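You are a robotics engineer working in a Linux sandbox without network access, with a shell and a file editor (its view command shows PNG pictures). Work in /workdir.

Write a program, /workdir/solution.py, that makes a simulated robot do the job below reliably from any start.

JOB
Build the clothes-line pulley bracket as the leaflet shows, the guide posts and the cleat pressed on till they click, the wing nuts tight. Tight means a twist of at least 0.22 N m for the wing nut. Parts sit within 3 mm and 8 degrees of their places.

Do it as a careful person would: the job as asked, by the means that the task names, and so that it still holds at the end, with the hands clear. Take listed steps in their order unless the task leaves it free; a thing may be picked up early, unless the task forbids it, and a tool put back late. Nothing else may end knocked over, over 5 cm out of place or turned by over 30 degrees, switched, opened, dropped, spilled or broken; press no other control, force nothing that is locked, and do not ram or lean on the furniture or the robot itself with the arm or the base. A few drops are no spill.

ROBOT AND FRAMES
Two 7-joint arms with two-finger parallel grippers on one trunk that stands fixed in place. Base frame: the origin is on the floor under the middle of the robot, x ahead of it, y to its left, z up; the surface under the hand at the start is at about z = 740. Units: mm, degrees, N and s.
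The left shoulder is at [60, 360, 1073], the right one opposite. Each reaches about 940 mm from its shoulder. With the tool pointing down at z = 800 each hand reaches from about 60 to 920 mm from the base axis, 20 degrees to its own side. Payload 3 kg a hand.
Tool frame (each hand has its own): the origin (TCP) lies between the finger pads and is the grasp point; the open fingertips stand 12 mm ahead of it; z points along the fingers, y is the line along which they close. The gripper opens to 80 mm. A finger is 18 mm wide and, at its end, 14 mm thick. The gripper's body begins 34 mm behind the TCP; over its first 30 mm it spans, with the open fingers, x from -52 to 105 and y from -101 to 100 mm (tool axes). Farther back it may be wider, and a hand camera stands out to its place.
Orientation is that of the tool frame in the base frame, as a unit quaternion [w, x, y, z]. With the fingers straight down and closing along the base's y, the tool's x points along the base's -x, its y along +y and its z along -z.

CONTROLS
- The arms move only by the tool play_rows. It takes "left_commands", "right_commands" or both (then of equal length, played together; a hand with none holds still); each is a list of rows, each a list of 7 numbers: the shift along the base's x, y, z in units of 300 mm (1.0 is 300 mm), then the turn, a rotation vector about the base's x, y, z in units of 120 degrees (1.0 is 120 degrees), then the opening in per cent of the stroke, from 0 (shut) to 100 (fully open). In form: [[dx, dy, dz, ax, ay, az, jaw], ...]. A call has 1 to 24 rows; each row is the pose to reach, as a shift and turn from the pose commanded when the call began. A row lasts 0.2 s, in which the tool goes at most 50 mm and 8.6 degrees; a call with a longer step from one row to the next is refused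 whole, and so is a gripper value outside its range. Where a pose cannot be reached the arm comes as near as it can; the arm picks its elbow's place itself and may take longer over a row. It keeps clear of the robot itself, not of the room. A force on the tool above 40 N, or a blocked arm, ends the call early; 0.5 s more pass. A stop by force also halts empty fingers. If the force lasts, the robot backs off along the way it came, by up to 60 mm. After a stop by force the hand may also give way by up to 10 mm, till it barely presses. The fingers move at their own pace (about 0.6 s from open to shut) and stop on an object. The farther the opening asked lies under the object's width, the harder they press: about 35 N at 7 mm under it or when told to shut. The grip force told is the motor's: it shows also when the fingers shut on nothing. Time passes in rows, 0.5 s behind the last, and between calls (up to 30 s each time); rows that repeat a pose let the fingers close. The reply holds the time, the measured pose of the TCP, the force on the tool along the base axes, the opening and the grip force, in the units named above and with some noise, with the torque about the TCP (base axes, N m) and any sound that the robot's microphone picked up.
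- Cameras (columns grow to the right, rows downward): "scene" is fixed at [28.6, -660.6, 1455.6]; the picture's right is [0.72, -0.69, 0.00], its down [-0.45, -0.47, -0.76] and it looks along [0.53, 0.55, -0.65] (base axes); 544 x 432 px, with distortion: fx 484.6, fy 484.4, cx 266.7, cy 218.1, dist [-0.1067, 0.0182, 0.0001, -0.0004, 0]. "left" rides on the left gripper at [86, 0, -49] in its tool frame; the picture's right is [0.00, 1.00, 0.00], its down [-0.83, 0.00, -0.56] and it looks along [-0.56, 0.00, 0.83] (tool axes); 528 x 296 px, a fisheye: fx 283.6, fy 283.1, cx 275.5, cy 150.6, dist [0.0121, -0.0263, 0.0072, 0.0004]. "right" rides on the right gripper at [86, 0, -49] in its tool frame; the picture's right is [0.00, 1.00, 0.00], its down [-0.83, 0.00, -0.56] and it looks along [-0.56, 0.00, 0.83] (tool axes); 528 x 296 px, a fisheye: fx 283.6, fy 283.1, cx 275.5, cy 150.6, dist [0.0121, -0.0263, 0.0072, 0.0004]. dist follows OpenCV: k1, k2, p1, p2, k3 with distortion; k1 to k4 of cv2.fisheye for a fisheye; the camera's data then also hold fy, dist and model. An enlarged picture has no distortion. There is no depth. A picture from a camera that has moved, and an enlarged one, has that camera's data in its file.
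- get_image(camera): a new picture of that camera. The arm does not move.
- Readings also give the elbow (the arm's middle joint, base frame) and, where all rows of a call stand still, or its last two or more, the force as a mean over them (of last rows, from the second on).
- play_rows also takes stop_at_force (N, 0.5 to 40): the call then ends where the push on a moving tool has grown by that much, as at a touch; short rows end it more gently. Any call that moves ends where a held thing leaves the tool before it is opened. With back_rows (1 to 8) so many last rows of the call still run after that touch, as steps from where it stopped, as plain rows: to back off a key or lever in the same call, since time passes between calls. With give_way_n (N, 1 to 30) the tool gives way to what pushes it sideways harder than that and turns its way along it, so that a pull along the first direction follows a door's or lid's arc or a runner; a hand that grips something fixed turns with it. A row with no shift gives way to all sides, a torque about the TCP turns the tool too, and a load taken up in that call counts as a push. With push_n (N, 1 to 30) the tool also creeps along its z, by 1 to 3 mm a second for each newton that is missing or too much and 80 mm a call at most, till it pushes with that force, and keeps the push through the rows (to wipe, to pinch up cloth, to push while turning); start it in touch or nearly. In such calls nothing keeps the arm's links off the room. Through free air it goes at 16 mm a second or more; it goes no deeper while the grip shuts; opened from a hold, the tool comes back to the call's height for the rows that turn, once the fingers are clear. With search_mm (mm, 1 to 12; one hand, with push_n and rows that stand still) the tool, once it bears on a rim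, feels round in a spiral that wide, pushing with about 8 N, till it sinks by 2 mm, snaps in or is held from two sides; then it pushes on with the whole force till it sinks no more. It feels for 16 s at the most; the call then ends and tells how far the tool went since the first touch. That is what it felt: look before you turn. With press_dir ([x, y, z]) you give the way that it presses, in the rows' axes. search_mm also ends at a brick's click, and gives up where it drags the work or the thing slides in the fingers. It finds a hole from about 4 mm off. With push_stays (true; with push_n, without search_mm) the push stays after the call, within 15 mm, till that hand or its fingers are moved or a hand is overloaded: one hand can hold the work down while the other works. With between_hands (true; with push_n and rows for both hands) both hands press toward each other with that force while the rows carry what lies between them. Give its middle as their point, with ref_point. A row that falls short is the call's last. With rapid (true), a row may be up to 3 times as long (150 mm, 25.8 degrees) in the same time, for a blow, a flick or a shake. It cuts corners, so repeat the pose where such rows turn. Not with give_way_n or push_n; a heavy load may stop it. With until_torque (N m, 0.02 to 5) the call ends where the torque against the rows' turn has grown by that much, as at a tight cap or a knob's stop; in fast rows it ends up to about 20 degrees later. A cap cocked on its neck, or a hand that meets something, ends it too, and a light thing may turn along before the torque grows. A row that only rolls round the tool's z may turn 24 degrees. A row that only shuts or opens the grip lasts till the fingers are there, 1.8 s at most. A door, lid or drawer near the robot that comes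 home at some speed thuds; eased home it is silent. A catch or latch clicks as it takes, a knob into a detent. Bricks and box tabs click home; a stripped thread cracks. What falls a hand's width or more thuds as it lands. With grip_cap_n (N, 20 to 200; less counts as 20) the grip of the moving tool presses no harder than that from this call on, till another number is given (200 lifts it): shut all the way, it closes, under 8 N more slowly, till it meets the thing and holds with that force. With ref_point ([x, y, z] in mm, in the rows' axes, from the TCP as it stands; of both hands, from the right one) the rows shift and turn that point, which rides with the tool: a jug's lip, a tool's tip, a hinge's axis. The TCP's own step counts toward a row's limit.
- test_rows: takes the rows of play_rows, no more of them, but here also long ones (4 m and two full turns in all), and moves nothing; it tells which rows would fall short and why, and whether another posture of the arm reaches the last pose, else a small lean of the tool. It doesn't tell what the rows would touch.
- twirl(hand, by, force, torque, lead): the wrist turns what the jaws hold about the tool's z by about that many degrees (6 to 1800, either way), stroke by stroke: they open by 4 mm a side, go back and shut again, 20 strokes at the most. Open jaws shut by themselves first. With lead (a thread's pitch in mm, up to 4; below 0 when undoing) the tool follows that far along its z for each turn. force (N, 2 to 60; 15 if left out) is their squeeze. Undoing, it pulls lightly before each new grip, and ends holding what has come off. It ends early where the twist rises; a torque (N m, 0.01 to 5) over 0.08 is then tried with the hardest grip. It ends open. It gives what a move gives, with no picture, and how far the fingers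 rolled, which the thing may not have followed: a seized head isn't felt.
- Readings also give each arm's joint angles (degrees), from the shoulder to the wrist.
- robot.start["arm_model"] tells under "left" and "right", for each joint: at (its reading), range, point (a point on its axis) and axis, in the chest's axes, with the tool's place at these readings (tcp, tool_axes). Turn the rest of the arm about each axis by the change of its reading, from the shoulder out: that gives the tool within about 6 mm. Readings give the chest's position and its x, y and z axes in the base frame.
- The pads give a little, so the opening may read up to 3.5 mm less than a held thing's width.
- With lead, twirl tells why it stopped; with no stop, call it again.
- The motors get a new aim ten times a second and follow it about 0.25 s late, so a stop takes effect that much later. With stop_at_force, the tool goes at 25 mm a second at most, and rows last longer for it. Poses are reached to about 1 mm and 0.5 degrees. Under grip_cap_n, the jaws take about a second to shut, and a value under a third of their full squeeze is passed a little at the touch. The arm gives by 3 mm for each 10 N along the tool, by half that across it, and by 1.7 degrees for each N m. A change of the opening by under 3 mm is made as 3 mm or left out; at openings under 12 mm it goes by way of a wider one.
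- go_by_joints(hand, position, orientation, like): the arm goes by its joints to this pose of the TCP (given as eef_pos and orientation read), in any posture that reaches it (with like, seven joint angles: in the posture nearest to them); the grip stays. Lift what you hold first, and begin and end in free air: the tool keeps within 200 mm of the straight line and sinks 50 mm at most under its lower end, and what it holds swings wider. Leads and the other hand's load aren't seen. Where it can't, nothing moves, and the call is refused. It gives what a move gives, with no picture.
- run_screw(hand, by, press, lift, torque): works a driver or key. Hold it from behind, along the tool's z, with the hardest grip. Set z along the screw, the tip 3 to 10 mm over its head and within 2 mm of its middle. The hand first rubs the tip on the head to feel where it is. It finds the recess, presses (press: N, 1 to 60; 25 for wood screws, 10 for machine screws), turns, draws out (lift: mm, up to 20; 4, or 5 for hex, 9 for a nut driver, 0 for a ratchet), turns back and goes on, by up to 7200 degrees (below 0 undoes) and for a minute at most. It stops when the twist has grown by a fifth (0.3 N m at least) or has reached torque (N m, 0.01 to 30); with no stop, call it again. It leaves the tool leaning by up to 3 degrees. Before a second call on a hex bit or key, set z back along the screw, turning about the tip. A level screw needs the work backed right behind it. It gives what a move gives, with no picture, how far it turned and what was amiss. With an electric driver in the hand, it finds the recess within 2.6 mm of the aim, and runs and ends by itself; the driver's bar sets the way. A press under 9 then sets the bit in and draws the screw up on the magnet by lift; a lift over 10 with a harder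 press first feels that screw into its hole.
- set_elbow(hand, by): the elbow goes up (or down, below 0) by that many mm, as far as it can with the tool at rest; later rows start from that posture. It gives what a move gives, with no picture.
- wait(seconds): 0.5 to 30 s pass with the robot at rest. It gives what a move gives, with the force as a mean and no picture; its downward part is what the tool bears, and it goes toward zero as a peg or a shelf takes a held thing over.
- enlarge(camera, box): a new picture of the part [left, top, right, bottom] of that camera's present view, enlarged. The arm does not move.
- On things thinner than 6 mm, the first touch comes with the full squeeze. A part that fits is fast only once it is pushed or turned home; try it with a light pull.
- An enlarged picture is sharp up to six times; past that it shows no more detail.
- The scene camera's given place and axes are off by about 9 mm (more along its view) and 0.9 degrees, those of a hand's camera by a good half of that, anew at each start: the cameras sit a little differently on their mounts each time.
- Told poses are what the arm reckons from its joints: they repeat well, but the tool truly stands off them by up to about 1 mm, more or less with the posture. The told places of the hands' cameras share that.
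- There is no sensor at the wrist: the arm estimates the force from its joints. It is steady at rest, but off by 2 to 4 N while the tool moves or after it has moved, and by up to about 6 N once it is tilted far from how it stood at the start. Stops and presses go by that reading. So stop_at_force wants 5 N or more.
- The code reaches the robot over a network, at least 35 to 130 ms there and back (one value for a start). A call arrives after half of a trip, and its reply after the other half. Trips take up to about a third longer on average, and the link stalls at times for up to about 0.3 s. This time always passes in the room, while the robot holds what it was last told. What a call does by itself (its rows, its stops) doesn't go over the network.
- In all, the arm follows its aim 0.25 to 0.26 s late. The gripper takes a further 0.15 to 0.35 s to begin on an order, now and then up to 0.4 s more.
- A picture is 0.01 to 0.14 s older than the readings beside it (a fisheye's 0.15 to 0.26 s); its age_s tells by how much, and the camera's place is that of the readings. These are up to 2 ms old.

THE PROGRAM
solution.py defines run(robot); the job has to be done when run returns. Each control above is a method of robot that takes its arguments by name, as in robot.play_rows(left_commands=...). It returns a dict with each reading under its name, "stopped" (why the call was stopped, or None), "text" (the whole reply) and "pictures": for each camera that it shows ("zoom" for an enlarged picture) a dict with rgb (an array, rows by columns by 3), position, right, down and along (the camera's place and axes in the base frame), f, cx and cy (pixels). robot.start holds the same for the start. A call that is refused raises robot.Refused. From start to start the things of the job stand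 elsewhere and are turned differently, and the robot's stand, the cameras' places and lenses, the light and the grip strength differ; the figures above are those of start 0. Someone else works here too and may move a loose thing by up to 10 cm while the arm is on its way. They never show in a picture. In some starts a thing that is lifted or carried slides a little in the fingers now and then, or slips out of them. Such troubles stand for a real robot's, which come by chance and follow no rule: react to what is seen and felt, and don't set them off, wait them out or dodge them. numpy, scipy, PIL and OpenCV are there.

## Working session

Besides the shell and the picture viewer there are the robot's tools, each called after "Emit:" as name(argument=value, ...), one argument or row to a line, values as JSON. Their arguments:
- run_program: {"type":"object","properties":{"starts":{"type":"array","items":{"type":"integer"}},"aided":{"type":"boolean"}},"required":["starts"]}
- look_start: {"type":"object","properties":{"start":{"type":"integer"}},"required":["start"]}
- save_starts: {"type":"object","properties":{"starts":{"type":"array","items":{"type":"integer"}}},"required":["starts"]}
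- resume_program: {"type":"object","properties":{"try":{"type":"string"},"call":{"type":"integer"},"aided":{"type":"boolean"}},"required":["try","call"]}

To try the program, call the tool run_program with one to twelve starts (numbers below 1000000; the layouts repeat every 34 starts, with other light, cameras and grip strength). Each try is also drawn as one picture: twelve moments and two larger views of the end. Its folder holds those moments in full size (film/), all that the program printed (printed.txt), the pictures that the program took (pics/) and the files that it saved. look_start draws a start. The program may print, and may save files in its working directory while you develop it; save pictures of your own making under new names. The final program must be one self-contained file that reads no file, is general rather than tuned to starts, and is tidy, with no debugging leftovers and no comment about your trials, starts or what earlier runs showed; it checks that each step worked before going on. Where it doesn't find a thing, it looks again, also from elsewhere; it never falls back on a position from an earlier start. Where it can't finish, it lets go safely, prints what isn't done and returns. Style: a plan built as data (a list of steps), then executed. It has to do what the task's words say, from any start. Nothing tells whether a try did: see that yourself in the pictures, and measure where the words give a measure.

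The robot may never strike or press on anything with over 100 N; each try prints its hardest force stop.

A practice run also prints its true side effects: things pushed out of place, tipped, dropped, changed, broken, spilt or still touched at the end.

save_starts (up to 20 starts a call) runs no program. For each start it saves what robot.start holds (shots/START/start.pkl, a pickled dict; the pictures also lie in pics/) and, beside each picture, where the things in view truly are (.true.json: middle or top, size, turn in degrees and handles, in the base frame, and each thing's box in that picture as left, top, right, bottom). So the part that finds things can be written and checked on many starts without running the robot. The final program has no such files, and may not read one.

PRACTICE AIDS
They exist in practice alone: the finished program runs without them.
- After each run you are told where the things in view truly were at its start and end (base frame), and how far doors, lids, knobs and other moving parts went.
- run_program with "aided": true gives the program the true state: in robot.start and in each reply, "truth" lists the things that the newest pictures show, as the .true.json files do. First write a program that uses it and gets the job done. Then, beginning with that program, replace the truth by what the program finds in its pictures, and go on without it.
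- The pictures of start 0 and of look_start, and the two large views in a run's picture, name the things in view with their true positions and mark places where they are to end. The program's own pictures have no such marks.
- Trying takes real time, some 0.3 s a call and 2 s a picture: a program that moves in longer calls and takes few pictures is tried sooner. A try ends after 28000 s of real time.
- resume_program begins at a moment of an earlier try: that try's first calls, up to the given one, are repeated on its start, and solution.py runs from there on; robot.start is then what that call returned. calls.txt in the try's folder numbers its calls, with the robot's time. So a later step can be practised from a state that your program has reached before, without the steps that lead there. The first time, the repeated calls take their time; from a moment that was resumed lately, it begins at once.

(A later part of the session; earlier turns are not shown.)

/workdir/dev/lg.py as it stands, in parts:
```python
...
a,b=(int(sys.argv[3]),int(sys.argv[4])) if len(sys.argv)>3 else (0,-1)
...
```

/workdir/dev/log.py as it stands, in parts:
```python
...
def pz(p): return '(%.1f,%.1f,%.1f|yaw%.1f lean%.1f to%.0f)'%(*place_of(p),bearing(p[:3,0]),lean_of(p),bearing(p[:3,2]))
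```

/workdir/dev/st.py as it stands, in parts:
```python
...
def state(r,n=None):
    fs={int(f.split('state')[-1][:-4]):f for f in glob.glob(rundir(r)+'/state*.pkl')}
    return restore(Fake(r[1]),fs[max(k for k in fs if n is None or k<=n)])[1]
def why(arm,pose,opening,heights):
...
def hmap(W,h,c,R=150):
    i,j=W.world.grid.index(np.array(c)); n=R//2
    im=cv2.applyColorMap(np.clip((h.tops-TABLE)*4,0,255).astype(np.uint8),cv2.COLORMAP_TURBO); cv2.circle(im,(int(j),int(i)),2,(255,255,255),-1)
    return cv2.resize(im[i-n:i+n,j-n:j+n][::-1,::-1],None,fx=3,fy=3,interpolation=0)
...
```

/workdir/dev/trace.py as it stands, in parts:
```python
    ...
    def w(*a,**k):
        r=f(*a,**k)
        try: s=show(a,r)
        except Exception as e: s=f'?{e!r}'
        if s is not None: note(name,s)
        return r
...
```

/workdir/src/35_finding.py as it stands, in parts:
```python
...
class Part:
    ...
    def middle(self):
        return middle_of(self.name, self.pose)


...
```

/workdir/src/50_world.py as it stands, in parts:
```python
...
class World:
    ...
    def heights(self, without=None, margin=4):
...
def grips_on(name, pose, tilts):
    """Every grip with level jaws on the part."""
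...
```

```bash
cd /workdir; cat src/70_fitting* src/80_run*; cat dev/log.py dev/trace.py dev/st.py dev/dry.py dev/lg.py
```

```text
# ---------------------------------------------------------------- fitting

PITCH = 1.25            # of the studs' thread
WING_LEAD = 25.0        # degrees by which the wings stand off the pads' faces when the hub is gripped
WING_SLACK = 10.0       # degrees of roll that are lost before the wings follow
FINAL_TURN = 26.0       # degrees on from where the nut is felt to bear
LASTING_TWIST = 0.30    # N m; the 0.22 asked for, and a margin for the reading
NUT_OPENING = 50.0      # clears the wings
BEAR_DOWN = 3.0         # mm, for about 7 N


class Fitter(Worker):
    def measure_bracket(self, step, earlier=()):
        """Looks at the bracket round the step's place; its pose is refined on this view and the earlier ones."""
        arm, world = self.active, self.world
        shape, flat = assembly(tuple(world.fitted)), raised(world.bracket, TABLE - world.bracket[2, 3])
        others = [(SHAPES["nut"], flat @ pose) for done, pose in world.fitted.items() if done.name == "nut"]
        others += world.unsettled()
        view = arm.look(carry(flat, (step.x, 0, 35)), 75)
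        if self.grip:
            view.on_hand.append((SHAPES[self.grip.name], arm.pose @ self.grip.held))
        turned = [flat @ shift(step.x) @ turn(z=yaw) @ shift(-step.x) for yaw in range(-8, 9, 2)]
        guesses = [flat, *best_matches(shape, view, turned, 12, others, count=2)]
        fits = [refine(shape, [view], guess, (3, 3, 0.7, 0.1, 0.1, 1.5), others) for guess in guesses]
        pose = max(fits, key=lambda fit: support(shape, view, fit, others, 0.8))
        if support(shape, view, pose, others, 0.8) < 0.55:
            raise Trouble("the bracket is not where it was")
        world.bracket = pose
        rigid = assembly(tuple(done for done in world.fitted if done.finish == "press"))
        others = world.unsettled() + [(SHAPES[done.name], pose @ seat) for done, seat in world.fitted.items()
                                      if done.finish != "press"]
        pose = refine(rigid, [*earlier, view], pose, (1, 1, 0.5, 0.05, 0.05, 0.5), others, reaches=(1.2, 0.8, 0.5, 0.3))
        if support(rigid, view, pose, others) > 0.6:
            world.bracket = pose
        return view

    def seat_of(self, step):
        seat = self.world.bracket @ step.seat
        return shift(*place_of(seat)) @ turn(z=bearing(seat[:3, 0]))

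    def goal(self, step, way):
        """The tool's pose that has the held part on its seat."""
        seat, held = self.seat_of(step), self.grip.held
        tool = tool_pose((0, 0, 0), bearing(way.pose[:3, 0]))
        part = tool @ held
        if lean_of(part) > (0.5 if step.name == "bar" else 3):
            tool = turn(*np.cross(part[:3, 2], EZ) * lean_of(part) / math.sin(math.radians(lean_of(part)))) @ tool
        if step.name in ("bar", "cleat"):
            tool = turn(z=wrapped(bearing(seat[:3, 0]) - bearing(part[:3, 0]), 180)) @ tool
        tool = shift(*(place_of(seat) - place_of(tool @ held))) @ tool
        if lean_of(part) > 15 or lean_of(part) > 3 and self.world.heights().hand_gap(tool, self.grip.opening) < -2:
            raise Trouble(f"the {step.name} sits badly in the fingers")
        return tool

    def take_aim(self, step, way):
        """Hovers over the seat and measures it; the bar hides its studs, so it is held to either side of them."""
        arm, top, views = way.arm, step.top - step.z, []
        self.check_grip()
        for side in (-1, 1) if step.name == "bar" else (0,):
            aside = shift(*(55 * side * self.world.bracket[:3, 1]))
            if side < 1:
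                arm.glide(aside @ arm.aim, rest=1)
                self.measure_bracket(step)
            if arm.glide(aside @ raised(self.goal(step, way), top + (30 if side else 16)), rest=1):
                raise self.hindered("met something on its way")
            views.append(self.measure_bracket(step, views))
        arm.glide(raised(self.goal(step, way), top + 12), step=15, rest=1)
        self.check_grip()
        return self.goal(step, way)

    def insert(self, step, way):
        """Lowers the held part onto its peg, stud or tongue, feeling for it if need be."""
        arm, entry, top = way.arm, step.entry - step.z, step.top - step.z
        self.go_above(way)
        for _ in range(3):
            goal = self.take_aim(step, way)
            arm.glide(raised(goal, top + 8), raised(goal, -2), step=2.7, stop_at_force=7)
            if arm.pose[2, 3] > goal[2, 3] + entry - step.bite and self.holding():
                arm.play([arm.aim] * 4, push_n=10, search_mm=4)
            if not self.holding() or arm.pose[2, 3] < goal[2, 3] + entry - step.bite:
                return
            self.rise(arm)
        raise Trouble(f"the {step.name} would not go on")

    def inspect(self, step):
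        """The part's pose on its seat, seen from a little above; the seat is given up if it shows none."""
        arm, world = self.active, self.world
        for attempt in range(3):
            if attempt:
                heading = bearing(arm.aim[:3, 0]) + 70
                self.go_above(self.viewpoint(self.arms, place_of(self.seat_of(step)),
                                             (heading, heading - 140, heading + 60, 180)))
                arm = self.active
            self.measure_bracket(step)
            seat = self.seat_of(step)
            view = arm.look(middle_of(step.name, seat), 75 if step.name == "bar" else 45)
            others = world.around(place_of(seat), 70)
            score, pose = seated(step.name, view, seat, step.entry - step.z, others)
            if score > 0.55:
                return pose
        world.placed = None
        raise Trouble(f"the {step.name} is not on its seat")

    def height_of(self, step):
        """How far the part stands above its seat."""
        return self.inspect(step)[2, 3] - self.seat_of(step)[2, 3]

    def push_down(self, step, height, forces):
        """Presses straight on the part's top with shut fingers, harder and harder till it clicks."""
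        arm = self.active
        tall = SHAPES[step.name].corners[:, 2].max()
        home = moved_to(arm.aim, place_of(self.seat_of(step)) + (0, 0, tall + 12))
        arm.set_jaw(0)
        if not self.lower(arm, raised(home, -7), slow=height + 15):
            raise Trouble(f"the fingers missed the {step.name}")
        unloaded = arm.force[:2]
        for force in forces:
            ease = shift(*(arm.force[:2] - unloaded) / (3 * STIFFNESS), (arm.force[2] - force) / STIFFNESS)
            if self.clicked() or arm.glide(ease @ arm.aim, step=1.5 if force < 40 else 15, rest=2):
                break
        arm.glide(raised(home, height + 45))
        arm.set_jaw(60)

    def clicked(self):
        return any("snap" in sound or "click" in sound for sound in self.heard)

    def press(self, step, way):
        height = self.height_of(step)
        if not self.clicked():
            self.push_down(step, height, (16, 23, 28, 32, 50))
            height = self.height_of(step)
        if height > (1.5 if self.clicked() else 0.6):
            raise Trouble(f"the {step.name} has not clicked home")
        return step.seat

    def lay(self, step, way):
        height = self.height_of(step)
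        if step.name == "bar" and height > 1.8:
            self.push_down(step, height, (12, 20))
            height = self.height_of(step)
        if height > 2.6:
            raise Trouble(f"the {step.name} has not gone down")
        return step.seat

    # -------- wing nuts

    def straddle(self, step, way, nut):
        """Brings the open fingers down beside the hub, their edges just behind the wings; gives the room to roll."""
        arm = way.arm
        if arm is not self.active or apart(arm.aim, way.pose) > 15:
            self.go_above(way)
        wound = bearing(way.pose[:3, 0])
        back = (wound + 25 - bearing(nut[:3, 0]) + WING_LEAD) % 180 - 25
        arm.set_jaw(NUT_OPENING)
        arm.roll(-back - wrapped(bearing(arm.aim[:3, 0]) - wound + 90) + 90)
        pose = tool_pose(place_of(self.seat_of(step)) + (0, 0, 17), wound - back)
        if self.lower(arm, pose, slow=27) and arm.pose[2, 3] > pose[2, 3] + 2:
            raise Trouble("the fingers met something over the nut")
        return 180 - back

    def grip_hub(self, arm):
        """Shuts on the hub and bears down on it, which keeps the bracket from turning along."""
        arm.set_jaw(0)
        if not 13 < arm.width < 21:
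            self.leave_nut(arm)
            raise Trouble("the fingers did not get the nut's hub")
        arm.roll(0, lift=-BEAR_DOWN)

    @staticmethod
    def leave_nut(arm):
        arm.set_jaw(NUT_OPENING)
        arm.glide(raised(arm.aim, 50), rest=1)

    def run_down(self, arm, room, strokes):
        """Quick strokes while the nut runs free; False if one of them met a twist."""
        self.grip_hub(arm)
        stopped = arm.roll(-min(room, 180), until_torque=0.42)
        while not stopped and strokes > 1:
            strokes -= 1
            arm.set_jaw(NUT_OPENING)
            arm.roll(180, lift=BEAR_DOWN)
            self.grip_hub(arm)
            stopped = arm.roll(-180, until_torque=0.42)
        self.leave_nut(arm)
        return not stopped

    def snug(self, arm, room):
        """One stroke in small steps, summing the twist above 0.2 N m as readings scatter; True once the nut bears."""
        self.grip_hub(arm)
        twists, surplus, bears = [0.0], 0.0, False
        while room > (-45 if surplus else 0) and not bears:
            angle = 4 if surplus or twists[-1] > 0.15 else 11
            room -= angle
            if arm.roll(-angle):
                break
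            twists.append(arm.twist())
            surplus = max(0.0, surplus + angle * (twists[-1] - 0.2))
            bears = surplus > 3 or min(twists[-2:]) > 0.5
        self.leave_nut(arm)
        return bears

    def firm_up(self, arm, angle):
        """Leans on the work and turns the nut slowly on by about that angle; gives the twist that lasts."""
        self.grip_hub(arm)
        for _ in range(6):
            if arm.force[2] > 16 or arm.roll(0, lift=-2):
                break
        for _ in range(round((angle + WING_SLACK) / 3)):
            if arm.roll(-3, rest=3) or arm.twist() > 0.85:
                break
        arm.call("wait", seconds=2)
        twist = arm.twist()
        arm.roll(2)
        self.leave_nut(arm)
        return twist

    def nut_state(self, step):
        """The nut's pose, its height over its seat and its turn on the bracket."""
        nut = self.inspect(step)
        return nut, nut[2, 3] - self.seat_of(step)[2, 3], bearing(nut[:3, 0]) - bearing(self.world.bracket[:3, 0])

    def run_home(self, step, way):
        """Screws the nut down till it bears on something."""
        arm, free = way.arm, True
        for _ in range(14):
            nut, height, _ = self.nut_state(step)
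            room = self.straddle(step, way, nut)
            strokes = min(5, math.floor(((height - 0.9) / PITCH * 360 - room) / 180) + 1)
            if free and strokes > 0:
                free = self.run_down(arm, room, strokes)
            elif self.snug(arm, room):
                return
            else:
                free = True
        raise Trouble("the nut does not come down")

    def tighten(self, step, way):
        """Turns the nut on from where it bears, till it is both seen and felt to be tight."""
        self.run_home(step, way)
        nut, height, first = self.nut_state(step)
        if height > 1.5:
            raise Trouble("the nut has jammed on its way down")
        beyond = 0.0
        for _ in range(3):
            self.straddle(step, way, nut)
            twist = self.firm_up(way.arm, max(12.0, FINAL_TURN - beyond))
            nut, _, yaw = self.nut_state(step)
            beyond = wrapped(first - yaw - 45, 180) + 45
            if twist > 1.8 * LASTING_TWIST or twist > LASTING_TWIST and beyond > FINAL_TURN - 8:
                return step.seat @ turn(z=yaw)
        raise Trouble("the nut does not get tight")

    def do(self, step):
        if self.world.placed is step:
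            way = min(self.ways_to_fit(step).values(), key=lambda way: way.strain)
            self.go_above(way)
        else:
            way = self.fetch(step)
            self.heard.clear()
            self.insert(step, way)
            self.world.placed = step
            if step.finish == "tighten" and self.holding():
                way.arm.roll(-180, lift=-1.5, axis=place_of(way.arm.pose @ self.grip.held), until_torque=0.42)
            self.let_go()
            way.arm.glide(raised(way.arm.aim, 55), rest=1)
        self.world.fitted[step] = getattr(self, step.finish)(step, way)
        self.world.placed = None


# ---------------------------------------------------------------- carrying out the plan

ATTEMPTS = 6


def carry_out(fitter, step):
    """Tries the step till it is seen to be done, looking over the whole table anew after each mishap."""
    for attempt in range(ATTEMPTS):
        try:
            if attempt or fitter.world.bracket is None:
                fitter.free_hand()
                fitter.survey()
            fitter.do(step)
            return True
        except Trouble as trouble:
            print(f"{step.name} at {step.x:.0f} mm: {trouble}")
    return False


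def run(robot):
    fitter = Fitter(robot)
    done = all(carry_out(fitter, step) for step in PLAN)
    fitter.stand_clear()
    undone = [f"{step.name} at {step.x:.0f} mm" for step in PLAN if step not in fitter.world.fitted]
    print("The pulley bracket is built." if done else "Not done: " + ", ".join(undone))

import time as _time
class Logged:
    """dev proxy: logs every call"""
    def __init__(self,robot,n=0): self._r=robot; self.start=robot.start; self.Refused=robot.Refused; self.n=n; self.t=0
    def __getattr__(self,name):
        if name.startswith('_'): raise AttributeError(name)
        f=getattr(self._r,name)
        def g(**k):
            self.n+=1
            try: r=f(**k)
            except self.Refused as e:
                note(f'   #{self.n} {name} REFUSED {e} {k.get("position")} {k.get("like")}'); raise
            self.t=r.get('time',self.t)
            h=k.get('hand') or k.get('camera') or ('left' if 'left_commands' in k else 'right')
            if name!='enlarge':
                o={a:b for a,b in k.items() if not a.endswith('commands') and a not in('hand','like','orientation','position')}
                rows=k.get(h+'_commands')
                snd=[l for l in r['text'].split('\n') if not l.startswith(('left_','right_','time','chest','truth','stopped','left joints','right joints'))]
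                note(f"   #{self.n} {r['time']:.1f} {h[0]} {name[:4]}{len(rows) if rows else ''} {o or ''} p={r[h+'_eef_pos']} F={r[h+'_force']} M={r[h+'_moment'][2]} w={r[h+'_gripper_width']} g={r[h+'_grip_force']} {r['stopped'] or ''} {' '.join(snd)[:300]}")
            else: note(f'   #{self.n} zoom {h}')
            return r
        return g
def note(*a):
    with open('log.txt','a') as f: print(*a,file=f)
def pz(p): return '(%.1f,%.1f,%.1f|yaw%.1f lean%.1f to%.0f)'%(*place_of(p),bearing(p[:3,0]),lean_of(p),bearing(p[:3,2]))

import pickle as _pk
def _wrap(owner,name,show):
    g=globals(); f=getattr(owner,name) if owner else g[name]
    def w(*a,**k):
        r=f(*a,**k)
        try: s=show(a,r)
        except Exception as e: s=f'?{e!r}'
        if s is not None: note(name,s)
        return r
    setattr(owner,name,w) if owner else g.__setitem__(name,w)
def _rel(a,b):
    return np.r_[place_of(b)-place_of(a),turn_between(a,b)].round(1).tolist()
_wrap(None,'in_hand',lambda a,r:f'{a[0]} {r[0]:.2f} {_rel(a[3],r[1])}')
_wrap(None,'seated',lambda a,r:f'{a[0]} {r[0]:.2f} {_rel(a[2],r[1])}')
_wrap(None,'camera_mount',lambda a,r:r.round(2).tolist())
_wrap(None,'open_end_down',lambda a,r:f'lean {lean_of(r[0]):.0f} ratio {r[1]:.1f}')
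_wrap(Worker,'measure',lambda a,r:f'{a[2].name} {r} {a[2].merit:.2f} {pz(a[2].pose)}')
_wrap(Worker,'survey',lambda a,r:pz(a[0].world.bracket)+' '+' '.join(f'{p.name}:{p.merit:.2f}@{p.middle[0]:.0f},{p.middle[1]:.0f}/{lean_of(p.pose):.0f}' for p in a[0].world.loose))
_wrap(Worker,'pick',lambda a,r:f'{a[0].active.hand} {a[1].name} tilt {a[3].tilt} w={a[0].active.width}')
_wrap(Worker,'put',lambda a,r:pz(r.pose))
_wrap(Fitter,'measure_bracket',lambda a,r:pz(a[0].world.bracket))
_wrap(Fitter,'insert',lambda a,r:'foot above seat %.1f'%((a[0].active.pose@a[0].grip.held)[2,3]-a[0].seat_of(a[1])[2,3]))
def dump(W,robot):
    w=W.world
    _pk.dump(dict(n=robot.n,world={k:v for k,v in vars(w).items() if k not in('grid','loose','fitted','placed')},loose=[(p.name,p.pose,p.merit) for p in w.loose],
        fitted=[(PLAN.index(s),p) for s,p in w.fitted.items()],placed=[PLAN.index(w.placed)] if w.placed else [],surveys=W.surveys,active=W.active.hand,grip=W.grip and vars(W.grip),
        arms=[{k:v for k,v in vars(a).items() if k not in('robot','kinematics','heard')}|{'kin':vars(a.kinematics)} for a in W.arms]),open(f'state{robot.n}.pkl','wb'))
def restore(robot,path):
    d=_pk.load(open(path,'rb')); robot=Logged(robot,d['n']); W=Fitter.__new__(Fitter); W.heard=[]; W.world=World(); vars(W.world).update(d['world'])
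    W.world.loose=[Part(*p) for p in d['loose']]; W.world.fitted={PLAN[i]:p for i,p in d['fitted']}; W.world.placed=next((PLAN[i] for i in d['placed'] if PLAN[i] not in W.world.fitted),None); W.shunned=[]; W.surveys=d['surveys']; W.arms=[]
    for a in d['arms']:
        arm=Arm.__new__(Arm); vars(arm).update(a); arm.kinematics=Kinematics.__new__(Kinematics); vars(arm.kinematics).update(a['kin']); arm.robot=robot; arm.heard=W.heard; W.arms.append(arm)
    W.active=W.arms[d['active']=='right']; W.grip=d['grip'] and Grip(**d['grip'])
    return robot,W
_wrap(Arm,'twist',lambda a,r:f'{r:.2f}')
_wrap(Fitter,'straddle',lambda a,r:f'room {r:.0f} j={a[0].active.joints.round()}')
_wrap(Fitter,'snug',lambda a,r:r)
_wrap(Fitter,'firm_up',lambda a,r:f'{a[2]:.0f} lasting {r:.2f}')
_wrap(Fitter,'run_down',lambda a,r:f'{a[3]} {r}')
_do=Fitter.do
def _traced(W,step):
    robot=W.arms[0].robot; note('STEP',step.name,step.x,'call',robot.n,'t',robot.t); dump(W,robot)
    try: _do(W,step)
    except Trouble as e: note('TROUBLE',robot.n,e); raise
Fitter.do=_traced
_run=run
def run(robot):
    robot=Logged(robot); _run(robot); print(robot.n,robot.t)
from lib import *
exec(open('/workdir/dev/log.py').read())
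def note(*a): pass
_src=open("/workdir/dev/trace.py").read(); exec("import pickle as _pk\n"+_src[_src.index("def dump"):_src.index("_wrap(Arm")])
class Fake:
    Refused=KeyError
    def __init__(s,n=0): s.start=pickle.load(open(f'/workdir/shots/{n%34}/start.pkl','rb'))
def state(r,n=None):
    fs={int(f.split('state')[-1][:-4]):f for f in glob.glob(rundir(r)+'/state*.pkl')}
    return restore(Fake(r[1]),fs[max(k for k in fs if n is None or k<=n)])[1]
def why(arm,pose,opening,heights):
    gp=heights.hand_gap(pose,opening)
    if gp<0: return f'gap{gp:.0f}'
    j=arm.kinematics.posture(pose)
    if j is None: return 'ik'
    a=arm.kinematics.solve(cruising(pose),j,relax=False)
    if a is None: return 'ik2'
    if min(j[3],a[3])<38: return 'elbow%.0f'%min(j[3],a[3])
    if heights.arm_gap(arm,j,opening)<-.5: return 'armgap'
    return 'OK'
def hmap(W,h,c,R=150):
    i,j=W.world.grid.index(np.array(c)); n=R//2
    im=cv2.applyColorMap(np.clip((h.tops-TABLE)*4,0,255).astype(np.uint8),cv2.COLORMAP_TURBO); cv2.circle(im,(int(j),int(i)),2,(255,255,255),-1)
    return cv2.resize(im[i-n:i+n,j-n:j+n][::-1,::-1],None,fx=3,fy=3,interpolation=0)
if __name__=='__main__':
  for r,name in (((12,0),'cleat'),((12,3),'bush')):
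    W=state(r); p=max((p for p in W.world.loose if p.name==name),key=lambda p:p.merit); h=W.world.heights(without=p); print(pz(p.pose),[(q.name,(q.middle-p.middle).round()) for q in W.world.loose if length(q.middle-p.middle)<70])
    rows={}
    for gr in grips_on(name,p.pose,(0,-10,15,-20,30,45,54)):
        rows.setdefault((round(gr.heading),gr.widths[1]),[]).append(f'{gr.tilt}:'+'/'.join(why(a,gr.pose,gr.opening,h) for a in W.arms))
    pass
    for fam in (rough_grips_on,):
        gs=fam(name,p.pose,(0,-10,15,-20,30,45,54)); print([(a.hand[0],round(gr.heading),gr.tilt,round(gr.opening)) for gr in gs for a in W.arms if why(a,gr.pose,gr.opening,h)=='OK'])
    ims=globals().get('ims',[])+[hmap(W,h,p.middle[:2]*(1,1)-(0,100 if name=='cleat' else 0),250 if name=='cleat' else 150)]
  mont(ims,2,'/workdir/a.png',.7)
from st import *
def dry(W,step,part):
    log=[]; w=W.world
    def pick(part,reach,grip,family=grips_on):
        log.append(f'{reach.arm.hand[0]}:{part.name} t{grip.tilt} h{grip.heading:.0f} x{grip.held[0,3]:.0f} s{reach.strain:.0f}'); W.grip=grip; W.active=reach.arm; w.loose.remove(part)
    def put(reach):
        p=Part(W.grip.name,settled(W.grip.name,reach.pose@W.grip.held),.7); w.loose.append(p); W.grip=None; log.append(f'->{p.middle[0]:.0f},{p.middle[1]:.0f}/{lean_of(p.pose):.0f}'); return p
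    def locate(name,near,p=None):
        p=p or part; W.viewpoint(W.arms,p.middle,(180,150,-150,110,-110)); return p
    W.pick,W.put,W.locate=pick,put,locate; t=time.time()
    try: W.fetch(step)
    except Trouble as e: log.append('FAIL '+str(e))
    return ' '.join(log)+' (%.0fs)'%(time.time()-t)
if __name__=='__main__':
  for s,name,at in ((40,'bush',(891,-147)),(66,'bush',(882,-325)),(62,'pulley',(908,517)),(55,'nut',(763,-357)),(38,'bar',0),(45,'bar',0),(63,'bar',0)):
    W=state((23,s)); w=W.world; p=min((p for p in w.loose if p.name==name),key=lambda p:length(p.middle[:2]-at))
    if s==62: w.next_stands[1]=math.inf
    print(s,dry(W,next(st for st in PLAN if st not in w.fitted),p))
import sys,re,glob
f=glob.glob(f'/workdir/runs/{int(sys.argv[1]):03d}_start{sys.argv[2]}/log.txt')[0]
a,b=(int(sys.argv[3]),int(sys.argv[4])) if len(sys.argv)>3 else (0,-1)
n=0
for l in open(f):
    m=re.match(r'   #(\d+)',l)
    if m: n=int(m[1])
    if (not m and (b<0 or a<=n<=b)) or (m and a<=n<=b):
        l=re.sub(r"Step\(name='(\w+)', x=([-\d.]+).*",r'\1 \2',l)
        l=re.sub(r'(left|right) joints allow.*?\]','',l); l=re.sub(r'; the commanded pose now lies.*?got','',l).replace('the force on the tool changed by as much as was asked','FORCE')
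        l=re.sub(r'stops so far.*','',l); print(l.strip().replace(', ',',').replace("'",'').replace('stop_at_force','saf')[:330])
```

```bash
cd /workdir/dev; python3 lg.py 26 81 395 470 | cut -c1-260 | head -60; cat > /tmp/x.py <<'E'
from st import *
W=state((26,81)); w=W.world
p=[p for p in w.loose if p.name=='bar'][0]
print(pz(p.pose),pz(w.bracket),pz(w.leaflet),pz(w.rest),[(q.name,q.middle.round()) for q in w.loose])
h=w.heights(without=p)
rows={}
for gr in grips_on('bar',p.pose,(0,-10,15,-20,30,45,54)):
    rows.setdefault((round(gr.heading),round(gr.held[0,3]) if gr.tilt==0 else None,gr.tilt),[]).append('/'.join(why(a,gr.pose,gr.opening,h) for a in W.arms))
for k,v in rows.items(): print(k,' '.join(v))
cv2.imwrite('/workdir/a.png',hmap(W,h,p.middle[:2],300))
E
cp /tmp/x.py b1x.py; python3 b1x.py
```

```text
#395 zoom left
measure_bracket (543.7,-47.4,739.6|yaw-89.6 lean0.3 to-49)
#396 532.2 l play3  p=[544.9,-168.2,829.6] F=[0.4,0.1,-1.1] M=0.09 w=50.9 g=40.8
#397 zoom left
measure_bracket (543.5,-48.3,740.0|yaw-89.6 lean0.3 to-49)
#398 534.2 l play2  p=[544.1,-169.3,826.0] F=[0.4,0.6,-2.4] M=0.1 w=50.9 g=41.1
#399 zoom left
in_hand pulley 0.98 [0.6,-0.4,0.2,-0.0,0.7,-0.0]
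#400 539.6 l play21 {saf: 7} p=[545.1,-169.2,776.2] F=[-1.0,0.2,-1.4] M=0.19 w=50.2 g=38.9 stopped in row 21 (left hand): FORCE
insert foot above seat 1.0
#401 540.7 l play1  p=[545.1,-169.2,776.2] F=[-0.9,0.3,-1.5] M=0.18 w=67.3 g=0.0
#402 541.9 l play3  p=[544.6,-169.3,830.9] F=[0.6,-0.3,-0.5] M=0.06 w=67.3 g=0.1
#403 zoom left
measure_bracket (544.2,-49.0,740.0|yaw-89.7 lean0.3 to-49)
#404 zoom left
seated pulley 0.98 [-0.5,0.1,0.6,0.0,0.0,0.0]
STEP bar 0 call 404 t 541.9
#405 544.4 l play2  p=[544.7,-169.4,890.2] F=[0.2,0.8,-2.1] M=0.05 w=67.3 g=0.1
#406 546.8 l go_b  p=[659.8,-49.6,890.2] F=[-0.7,0.9,-0.9] M=0.05 w=67.3 g=0.2
#407 zoom left
measure bar True 0.96 (659.5,-49.6,754.0|yaw79.4 lean0.0 to0)
TROUBLE 407 no hand can take the bar
#408 550.2 l go_b  p=[489.9,345.2,1110.1] F=[-2.0,-2.4,-1.2] M=-0.02 w=67.3 g=0.1
#409 551.2 l play1  p=[490.1,345.0,1110.1] F=[-1.9,-2.4,-1.3] M=-0.03 w=80.2 g=0.0
#410 zoom left
#411 zoom left
#412 552.8 l go_b  p=[599.5,345.2,1110.3] F=[-0.5,0.2,-1.9] M=-0.08 w=80.2 g=0.1
#413 553.5 l play1  p=[599.9,345.3,1110.4] F=[-0.9,0.3,-1.5] M=-0.04 w=80.2 g=0.1
#414 zoom left
#415 zoom left
#416 555.8 l go_b  p=[329.9,519.8,1079.9] F=[0.5,0.5,-0.4] M=0.08 w=80.2 g=0.0
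#417 558.2 r go_b  p=[490.0,-205.0,1109.8] F=[-3.1,1.1,1.4] M=-0.02 w=37.2 g=0.0
#418 560.0 r play1  p=[490.3,-205.0,1109.5] F=[-3.9,1.5,1.3] M=0.01 w=79.8 g=0.1
#419 zoom right
#420 zoom right
#421 561.6 r go_b  p=[599.9,-204.5,1109.7] F=[-3.8,-1.1,0.8] M=0.02 w=79.8 g=0.0
#422 562.4 r play1  p=[600.0,-204.5,1109.5] F=[-3.2,-3.2,0.0] M=-0.06 w=79.8 g=0.1
#423 zoom right
#424 zoom right
survey (544.1,-49.7,740.0|yaw-89.3 lean0.3 to-49) bar:1.00@660,-49/0 nut:0.86@397,-21/90 cleat:0.85@446,-353/90 nut:0.84@639,-251/90 nut:0.82@422,-270/90 post:0.77@877,-314/90
STEP bar 0 call 424 t 562.4
#425 572.1 r go_b  p=[659.6,-50.0,890.2] F=[-4.5,-1.0,-0.2] M=0.1 w=79.8 g=0.0
#426 zoom right
measure bar True 0.96 (660.6,-50.0,754.0|yaw79.7 lean0.0 to0)
TROUBLE 426 no hand can take the bar
#427 576.0 r go_b  p=[550.0,-344.1,1109.0] F=[-3.6,0.1,1.8] M=0.1 w=79.8 g=0.1
#428 576.8 r play1  p=[550.1,-344.6,1109.7] F=[-3.3,-0.2,1.7] M=0.08 w=79.8 g=0.0
#429 zoom right
#430 zoom right
#431 578.5 r go_b  p=[660.2,-344.9,1109.7] F=[-3.7,-0.8,-0.1] M=-0.02 w=79.8 g=0.0
#432 579.3 r play1  p=[660.2,-344.8,1109.6] F=[-3.6,-0.8,-0.2] M=-0.01 w=79.8 g=0.1
#433 zoom right
#434 zoom right
#435 581.9 r go_b  p=[330.0,-519.3,1079.8] F=[-3.2,-0.2,-0.9] M=-0.08 w=79.8 g=0.1
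#436 584.5 l go_b  p=[550.0,203.8,1110.2] F=[0.2,-0.8,-0.8] M=0.02 w=80.2 g=0.0
#437 585.2 l play1  p=[550.2,204.6,1110.3] F=[-0.1,-0.4,-1.0] M=-0.04 w=80.2 g=0.0
#438 zoom left
#439 zoom left
#440 586.8 l go_b  p=[660.2,204.7,1109.9] F=[0.1,0.6,-1.2] M=0.16 w=80.2 g=0.1
#441 587.6 l play1  p=[660.0,204.8,1110.3] F=[0.6,1.1,-1.5] M=0.02 w=80.2 g=0.1
(659.4,-49.2,754.0|yaw80.0 lean0.0 to0) (543.7,-49.8,740.0|yaw-89.3 lean0.3 to-49) (724.9,-52.3,740.0|yaw-0.0 lean0.0 to0) (659.9,-49.7,740.0|yaw79.8 lean0.0 to0) [('bar', array([659., -49., 758.])), ('cleat', array([ 445., -353.,  748.])), ('nut', array([ 421., -270.,  748.])), ('nut', array([ 639., -251.,  748.])), ('nut', array([396., -22., 748.])), ('nut', array([ 872., -316.,  748.]))]
(80, 32, 0) gap-17/gap-17
(80, 24, 0) gap-17/gap-17
(80, 16, 0) gap-21/gap-21
(80, 8, 0) gap-24/gap-24
(80, 0, 0) gap-24/gap-24
(80, -8, 0) gap-28/gap-28
(80, -16, 0) gap-32/gap-32
(80, -24, 0) gap-36/gap-36
(80, -32, 0) gap-36/gap-36
(-100, -32, 0) gap-17/gap-17
(-100, -24, 0) gap-17/gap-17
(-100, -16, 0) gap-21/gap-21
(-100, -8, 0) gap-24/gap-24
(-100, 0, 0) gap-24/gap-24
(-100, 8, 0) gap-28/gap-28
(-100, 16, 0) gap-32/gap-32
(-100, 24, 0) gap-36/gap-36
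(-100, 32, 0) gap-36/gap-36
(80, None, -10) gap-20/gap-20 gap-24/gap-24 gap-28/gap-28 gap-28/gap-28 gap-32/gap-32 gap-35/gap-35 gap-35/gap-35 gap-39/gap-39 gap-43/gap-43
(-100, None, -10) gap-11/gap-11 gap-14/gap-14 gap-15/gap-15 gap-19/gap-19 gap-22/gap-22 gap-24/gap-24 gap-26/gap-26 gap-30/gap-30 gap-33/gap-33
(80, None, 15) gap-10/gap-10 gap-11/gap-11 gap-14/gap-14 gap-18/gap-18 gap-19/gap-19 gap-21/gap-21 gap-25/gap-25 gap-26/gap-26 gap-30/gap-30
(-100, None, 15) gap-26/gap-26 gap-26/gap-26 gap-30/gap-30 gap-34/gap-34 gap-34/gap-34 gap-38/gap-38 gap-42/gap-42 gap-42/gap-42 gap-45/gap-45
(80, None, -20) gap-29/gap-29 gap-33/gap-33 gap-33/gap-33 gap-37/gap-37 gap-40/gap-40 gap-40/gap-40 gap-44/gap-44 gap-48/gap-48 gap-48/gap-48
(-100, None, -20) gap-11/gap-11 gap-11/gap-11 gap-14/gap-14 gap-18/gap-18 gap-19/gap-19 gap-22/gap-22 gap-25/gap-25 gap-27/gap-27 gap-30/gap-30
(80, None, 30) gap-15/gap-15 gap-17/gap-17 gap-18/gap-18 gap-20/gap-20 gap-23/gap-23 gap-26/gap-26 gap-27/gap-27 gap-31/gap-31 gap-35/gap-35
(-100, None, 30) gap-37/gap-37 gap-40/gap-40 gap-42/gap-42 gap-44/gap-44 gap-48/gap-48 gap-50/gap-50 gap-52/gap-52 gap-56/gap-56 gap-59/gap-59
(80, None, 45) gap-21/gap-21 gap-26/gap-26 gap-27/gap-27 gap-30/gap-30 gap-30/gap-30 gap-34/gap-34 gap-38/gap-38 gap-38/gap-38 gap-41/gap-41
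(-100, None, 45) gap-55/gap-55 gap-55/gap-55 gap-58/gap-58 gap-62/gap-62 gap-62/gap-62 gap-66/gap-66 gap-70/gap-70 gap-74/gap-74 gap-74/gap-74
(80, None, 54) gap-25/gap-25 gap-30/gap-30 gap-34/gap-34 gap-34/gap-34 gap-37/gap-37 gap-41/gap-41 gap-43/gap-43 gap-44/gap-44 gap-48/gap-48
(-100, None, 54) gap-64/gap-64 gap-68/gap-68 gap-68/gap-68 gap-72/gap-72 gap-75/gap-75 gap-75/gap-75 gap-79/gap-79 gap-83/gap-83 gap-87/gap-87
```

View /workdir/a.png

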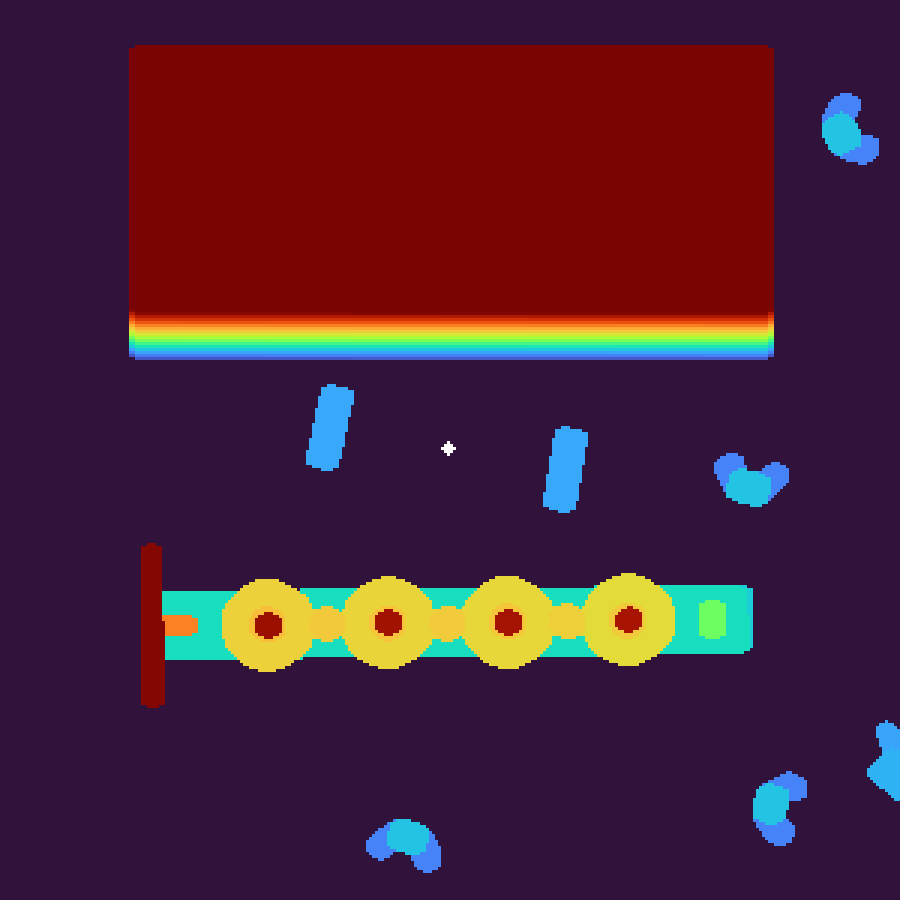

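```bash
cd /workdir/dev; python3 lg.py 26 73 428 505 | grep -v zoom | grep -v '^#' | cut -c1-330; echo; python3 lg.py 26 73 600 670 | grep -v zoom | grep -v '^#' | cut -c1-200
```

```text
insert foot above seat 1.9
measure_bracket (546.1,-1.7,740.3|yaw-90.0 lean0.2 to-29)
seated pulley 0.95 [-0.4,-0.0,1.3,0.0,0.0,0.0]
STEP pulley 120.0 call 433 t 614.3
measure pulley True 0.95 (408.1,55.6,765.9|yaw46.3 lean90.0 to-44)
measure pulley True 0.98 (420.4,43.4,765.9|yaw-133.4 lean90.0 to137)
TROUBLE 438 the pulley is not where it was
survey (545.1,-0.2,740.0|yaw-90.0 lean0.2 to-29) bar:1.00@666,-22/0 cleat:0.87@547,-289/90 nut:0.86@639,181/90 nut:0.83@680,-227/90 nut:0.79@680,-378/90 pulley:0.79@413,45/90 nut:0.71@739,-2/90 cleat:0.63@1014,215/0 cleat:0.54@1037,257/90
STEP pulley 120.0 call 455 t 638.8
measure pulley True 0.94 (420.4,44.0,765.9|yaw-133.7 lean90.0 to136)
measure pulley True 0.97 (409.1,55.1,765.9|yaw46.3 lean90.0 to-44)
TROUBLE 459 the pulley is not where it was
survey (545.1,-0.3,740.0|yaw-90.0 lean0.2 to-29) bar:1.00@666,-22/0 cleat:0.91@547,-289/90 nut:0.86@639,181/90 pulley:0.85@414,49/90 nut:0.81@680,-227/90 nut:0.81@680,-378/90 nut:0.77@739,-2/90 cleat:0.53@1036,243/180
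STEP pulley 120.0 call 476 t 672.1
measure pulley True 0.94 (420.7,43.9,765.9|yaw-133.5 lean90.0 to136)
measure pulley True 0.98 (408.6,55.3,765.9|yaw46.6 lean90.0 to-43)
TROUBLE 480 the pulley is not where it was
survey (545.2,-0.1,740.0|yaw-90.0 lean0.2 to-29) bar:1.00@666,-22/0 nut:0.83@680,-227/90 nut:0.82@639,181/90 nut:0.80@739,-2/90 cleat:0.80@550,-291/90 nut:0.79@680,-378/90 pulley:0.74@416,52/90
STEP pulley 120.0 call 497 t 703.0
measure pulley True 0.94 (420.7,44.5,765.9|yaw-133.7 lean90.0 to136)
measure pulley True 0.97 (409.0,55.1,765.9|yaw46.3 lean90.0 to-44)
TROUBLE 501 the pulley is not where it was

measure nut True 0.94 (627.0,310.3,748.4|yaw-3.6 lean90.0 to-94)
pick left nut tilt 15 w=15.0
put (627.7,310.9,748.4|yaw0.0 lean90.0 to-90)
measure nut True 0.92 (627.5,310.2,748.4|yaw-6.2 lean90.0 to-96)
measure nut True 0.94 (627.6,310.6,748.4|yaw-4.8 lean90.0 to-95)
pick left nut tilt 15 w=15.0
put (627.9,311.0,748.4|yaw0.0 lean90.0 to-90)
measure nut True 0.92 (628.1,310.1,748.4|yaw-6.1 lean90.0 to-96)
measure nut True 0.93 (628.2,309.8,748.4|yaw-6.9 lean90.0 to-97)
pick left nut tilt 15 w=15.0
put (627.4,311.0,748.4|yaw0.0 lean90.0 to-90)
measure nut True 0.93 (627.4,310.8,748.4|yaw-5.6 lean90.0 to-96)
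measure nut True 0.93 (627.0,311.0,748.4|yaw-4.1 lean90.0 to-94)
pick left nut tilt 15 w=15.0
put (628.1,310.7,748.4|yaw0.0 lean90.0 to-90)
measure nut True 0.91 (628.4,310.2,748.4|yaw-8.4 lean90.0 to-98)
measure nut True 0.93 (628.8,309.7,748.4|yaw-7.3 lean90.0 to-97)
pick left nut tilt 15 w=14.6
put (628.0,310.8,748.4|yaw0.0 lean90.0 to-90)
TROUBLE 666 the nut could not be made ready
```

```bash
cd /workdir/dev; for a in "69 274 283" "74 283 292" "78 405 414" "86 314 323" "87 142 151" "100 157 166"; do echo "== $a"; python3 lg.py 26 $a | grep -v zoom | cut -c1-170; done
```

```text
== 69 274 283
measure bush True 0.99 (880.0,-261.7,740.0|yaw0.0 lean0.0 to0)
#275 377.9 r go_b  p=[684.2,-269.6,979.8] F=[-2.1,0.1,-0.1] M=0.07 w=36.9 g=0.0
#276 380.4 r go_b  p=[878.4,-263.4,889.4] F=[-2.9,2.4,1.2] M=-0.29 w=36.9 g=0.1
measure bush True 0.93 (879.3,-263.3,740.0|yaw0.0 lean0.0 to0)
#278 381.6 r play1  p=[878.4,-263.2,889.8] F=[-2.8,2.5,1.3] M=-0.29 w=36.9 g=0.1
#279 383.0 r play4  p=[877.6,-265.8,780.9] F=[-2.1,4.2,1.6] M=-0.37 w=36.9 g=0.1
#280 385.6 r play10 {saf: 7.0} p=[877.8,-265.0,757.5] F=[-1.6,3.7,1.0] M=-0.21 w=36.9 g=0.0
#281 386.8 r play1  p=[877.8,-265.0,756.4] F=[-1.9,2.0,0.8] M=-0.1 w=19.6 g=31.3
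#282 388.1 r play1  p=[877.8,-265.0,756.4] F=[-1.9,2.0,0.8] M=-0.1 w=36.6 g=0.0
TROUBLE 282 the fingers did not get the bush
#283 389.5 r play3  p=[877.0,-265.1,890.5] F=[-3.6,3.0,3.0] M=-0.54 w=36.6 g=0.1
== 74 283 292
measure bush True 0.97 (889.5,-145.3,740.0|yaw0.0 lean0.0 to0)
#284 372.1 r go_b  p=[768.3,-147.2,980.3] F=[0.7,0.4,-2.3] M=-0.18 w=37.2 g=0.1
#285 373.9 r go_b  p=[888.5,-147.8,890.4] F=[-0.5,1.7,-0.3] M=-0.19 w=37.2 g=0.1
measure bush True 0.92 (891.7,-148.4,740.0|yaw0.0 lean0.0 to0)
#287 374.9 r play1  p=[888.3,-147.6,890.1] F=[-0.7,1.6,-0.3] M=-0.2 w=37.2 g=0.1
#288 376.3 r play4  p=[890.4,-150.7,780.0] F=[0.4,-0.1,0.0] M=-0.01 w=37.2 g=0.0
#289 378.8 r play10 {saf: 7.0} p=[890.5,-150.3,756.5] F=[0.4,0.7,-0.9] M=-0.03 w=37.2 g=0.1
#290 380.0 r play1  p=[890.5,-150.3,756.6] F=[0.6,0.8,-0.7] M=-0.01 w=19.5 g=36.7
#291 381.1 r play1  p=[890.5,-150.3,756.5] F=[0.4,0.7,-0.8] M=-0.02 w=36.6 g=0.1
TROUBLE 291 the fingers did not get the bush
#292 382.4 r play3  p=[890.2,-150.5,890.1] F=[0.7,-0.3,-0.5] M=-0.06 w=36.6 g=0.0
== 78 405 414
#405 552.5 l go_b  p=[713.4,464.4,890.1] F=[0.1,0.3,0.6] M=0.09 w=66.2 g=0.1
measure pulley True 0.96 (716.5,465.2,740.0|yaw0.0 lean0.0 to0)
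#407 554.3 l play3  p=[716.3,464.8,889.5] F=[-0.9,0.6,0.8] M=0.11 w=66.2 g=0.1
measure pulley True 0.98 (716.3,463.7,740.0|yaw0.0 lean0.0 to0)
#409 555.5 l play1  p=[716.4,465.0,889.9] F=[-0.1,-0.1,2.4] M=0.09 w=66.2 g=0.0
#410 556.9 l play4  p=[716.5,463.5,777.3] F=[-2.4,1.7,0.6] M=0.03 w=66.2 g=0.1
#411 559.5 l play10 {saf: 7.0} p=[716.2,463.4,753.3] F=[0.0,0.9,0.3] M=0.2 w=66.2 g=0.0
#412 560.9 l play1  p=[716.2,463.4,753.3] F=[0.1,0.9,0.2] M=0.2 w=0.0 g=29.9
#413 562.2 l play1  p=[716.2,463.4,753.3] F=[0.0,0.9,0.2] M=0.2 w=66.6 g=0.0
TROUBLE 413 the fingers did not get the pulley
#414 563.6 l play4  p=[715.6,464.0,889.6] F=[-0.7,0.4,-1.1] M=0.1 w=66.6 g=0.1
== 86 314 323
#314 404.2 r go_b  p=[397.0,254.2,889.7] F=[0.6,1.0,-2.4] M=-0.15 w=36.8 g=0.3
measure pulley True 0.96 (396.7,256.1,740.0|yaw0.0 lean0.0 to0)
#316 407.1 r go_b  p=[397.2,256.2,889.7] F=[-0.5,0.2,-0.6] M=-0.07 w=36.8 g=0.0
measure pulley True 0.97 (399.2,255.3,740.0|yaw0.0 lean0.0 to0)
#318 408.6 r play1  p=[397.0,256.2,889.8] F=[-0.3,0.0,-0.7] M=-0.06 w=66.8 g=0.1
#319 410.0 r play4  p=[398.7,255.1,777.1] F=[-1.0,0.0,-0.9] M=-0.16 w=66.8 g=0.1
#320 412.6 r play10 {saf: 7.0} p=[399.1,255.8,753.3] F=[-0.8,0.0,0.7] M=-0.24 w=66.8 g=0.1
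#321 414.1 r play1  p=[399.1,255.8,753.2] F=[-0.7,0.1,0.8] M=-0.24 w=0.0 g=32.5
#322 415.5 r play1  p=[399.1,255.8,753.2] F=[-0.7,0.1,0.8] M=-0.23 w=67.2 g=0.0
TROUBLE 322 the fingers did not get the pulley
#323 416.9 r play4  p=[398.7,255.4,889.8] F=[0.4,-0.2,-1.9] M=-0.16 w=67.2 g=0.0
== 87 142 151
open_end_down lean 90 ratio 30.3
measure post True 0.92 (755.7,162.8,747.0|yaw43.1 lean90.0 to133)
#143 205.5 l go_b  p=[742.3,177.9,889.9] F=[-0.3,0.1,1.9] M=0.08 w=28.9 g=0.1
open_end_down lean 90 ratio 84.6
measure post True 0.89 (755.5,163.9,747.0|yaw-136.6 lean90.0 to133)
#146 206.8 l play1  p=[742.3,177.7,889.9] F=[-0.5,-0.3,2.0] M=0.08 w=28.9 g=0.0
#147 208.2 l play4  p=[741.9,178.3,779.3] F=[-0.7,-0.7,2.7] M=0.17 w=28.9 g=0.0
#148 210.8 l play10 {saf: 7.0} p=[741.4,178.6,755.7] F=[-0.5,0.4,1.9] M=0.24 w=28.9 g=0.0
#149 212.1 l play1  p=[741.5,178.6,755.9] F=[-1.7,1.3,3.1] M=0.16 w=0.0 g=32.3
#150 213.3 l play1  p=[741.5,178.6,755.8] F=[-1.7,1.3,3.2] M=0.17 w=28.9 g=0.0
TROUBLE 150 the fingers did not get the post
#151 214.5 l play3  p=[741.4,178.9,890.0] F=[-0.8,-0.4,2.6] M=0.1 w=28.9 g=0.1
== 100 157 166
open_end_down lean 90 ratio 59.5
measure post True 0.92 (513.1,289.0,747.0|yaw-126.6 lean90.0 to143)
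#158 234.2 l go_b  p=[497.1,301.0,889.6] F=[-0.4,3.3,-0.5] M=-0.23 w=60.5 g=0.1
open_end_down lean 90 ratio 93.9
measure post True 0.88 (513.6,290.7,747.0|yaw53.6 lean90.0 to144)
#161 235.7 l play1  p=[497.1,301.0,889.6] F=[-0.4,3.1,-0.4] M=-0.23 w=29.4 g=0.1
#162 237.4 l play4  p=[496.8,302.4,779.2] F=[0.4,2.9,-0.7] M=-0.07 w=29.4 g=0.0
#163 240.1 l play10 {saf: 7.0} p=[497.3,302.6,755.8] F=[-0.2,1.5,-0.7] M=0.15 w=29.4 g=0.2
#164 241.2 l play1  p=[497.3,302.6,755.9] F=[0.0,1.6,-0.8] M=0.14 w=0.0 g=28.4
#165 242.4 l play1  p=[497.3,302.6,755.9] F=[-0.1,1.7,-0.6] M=0.13 w=29.1 g=0.0
TROUBLE 165 the fingers did not get the post
#166 244.1 l play3  p=[497.4,302.5,890.0] F=[-1.0,1.1,-0.5] M=-0.12 w=29.1 g=0.1
```

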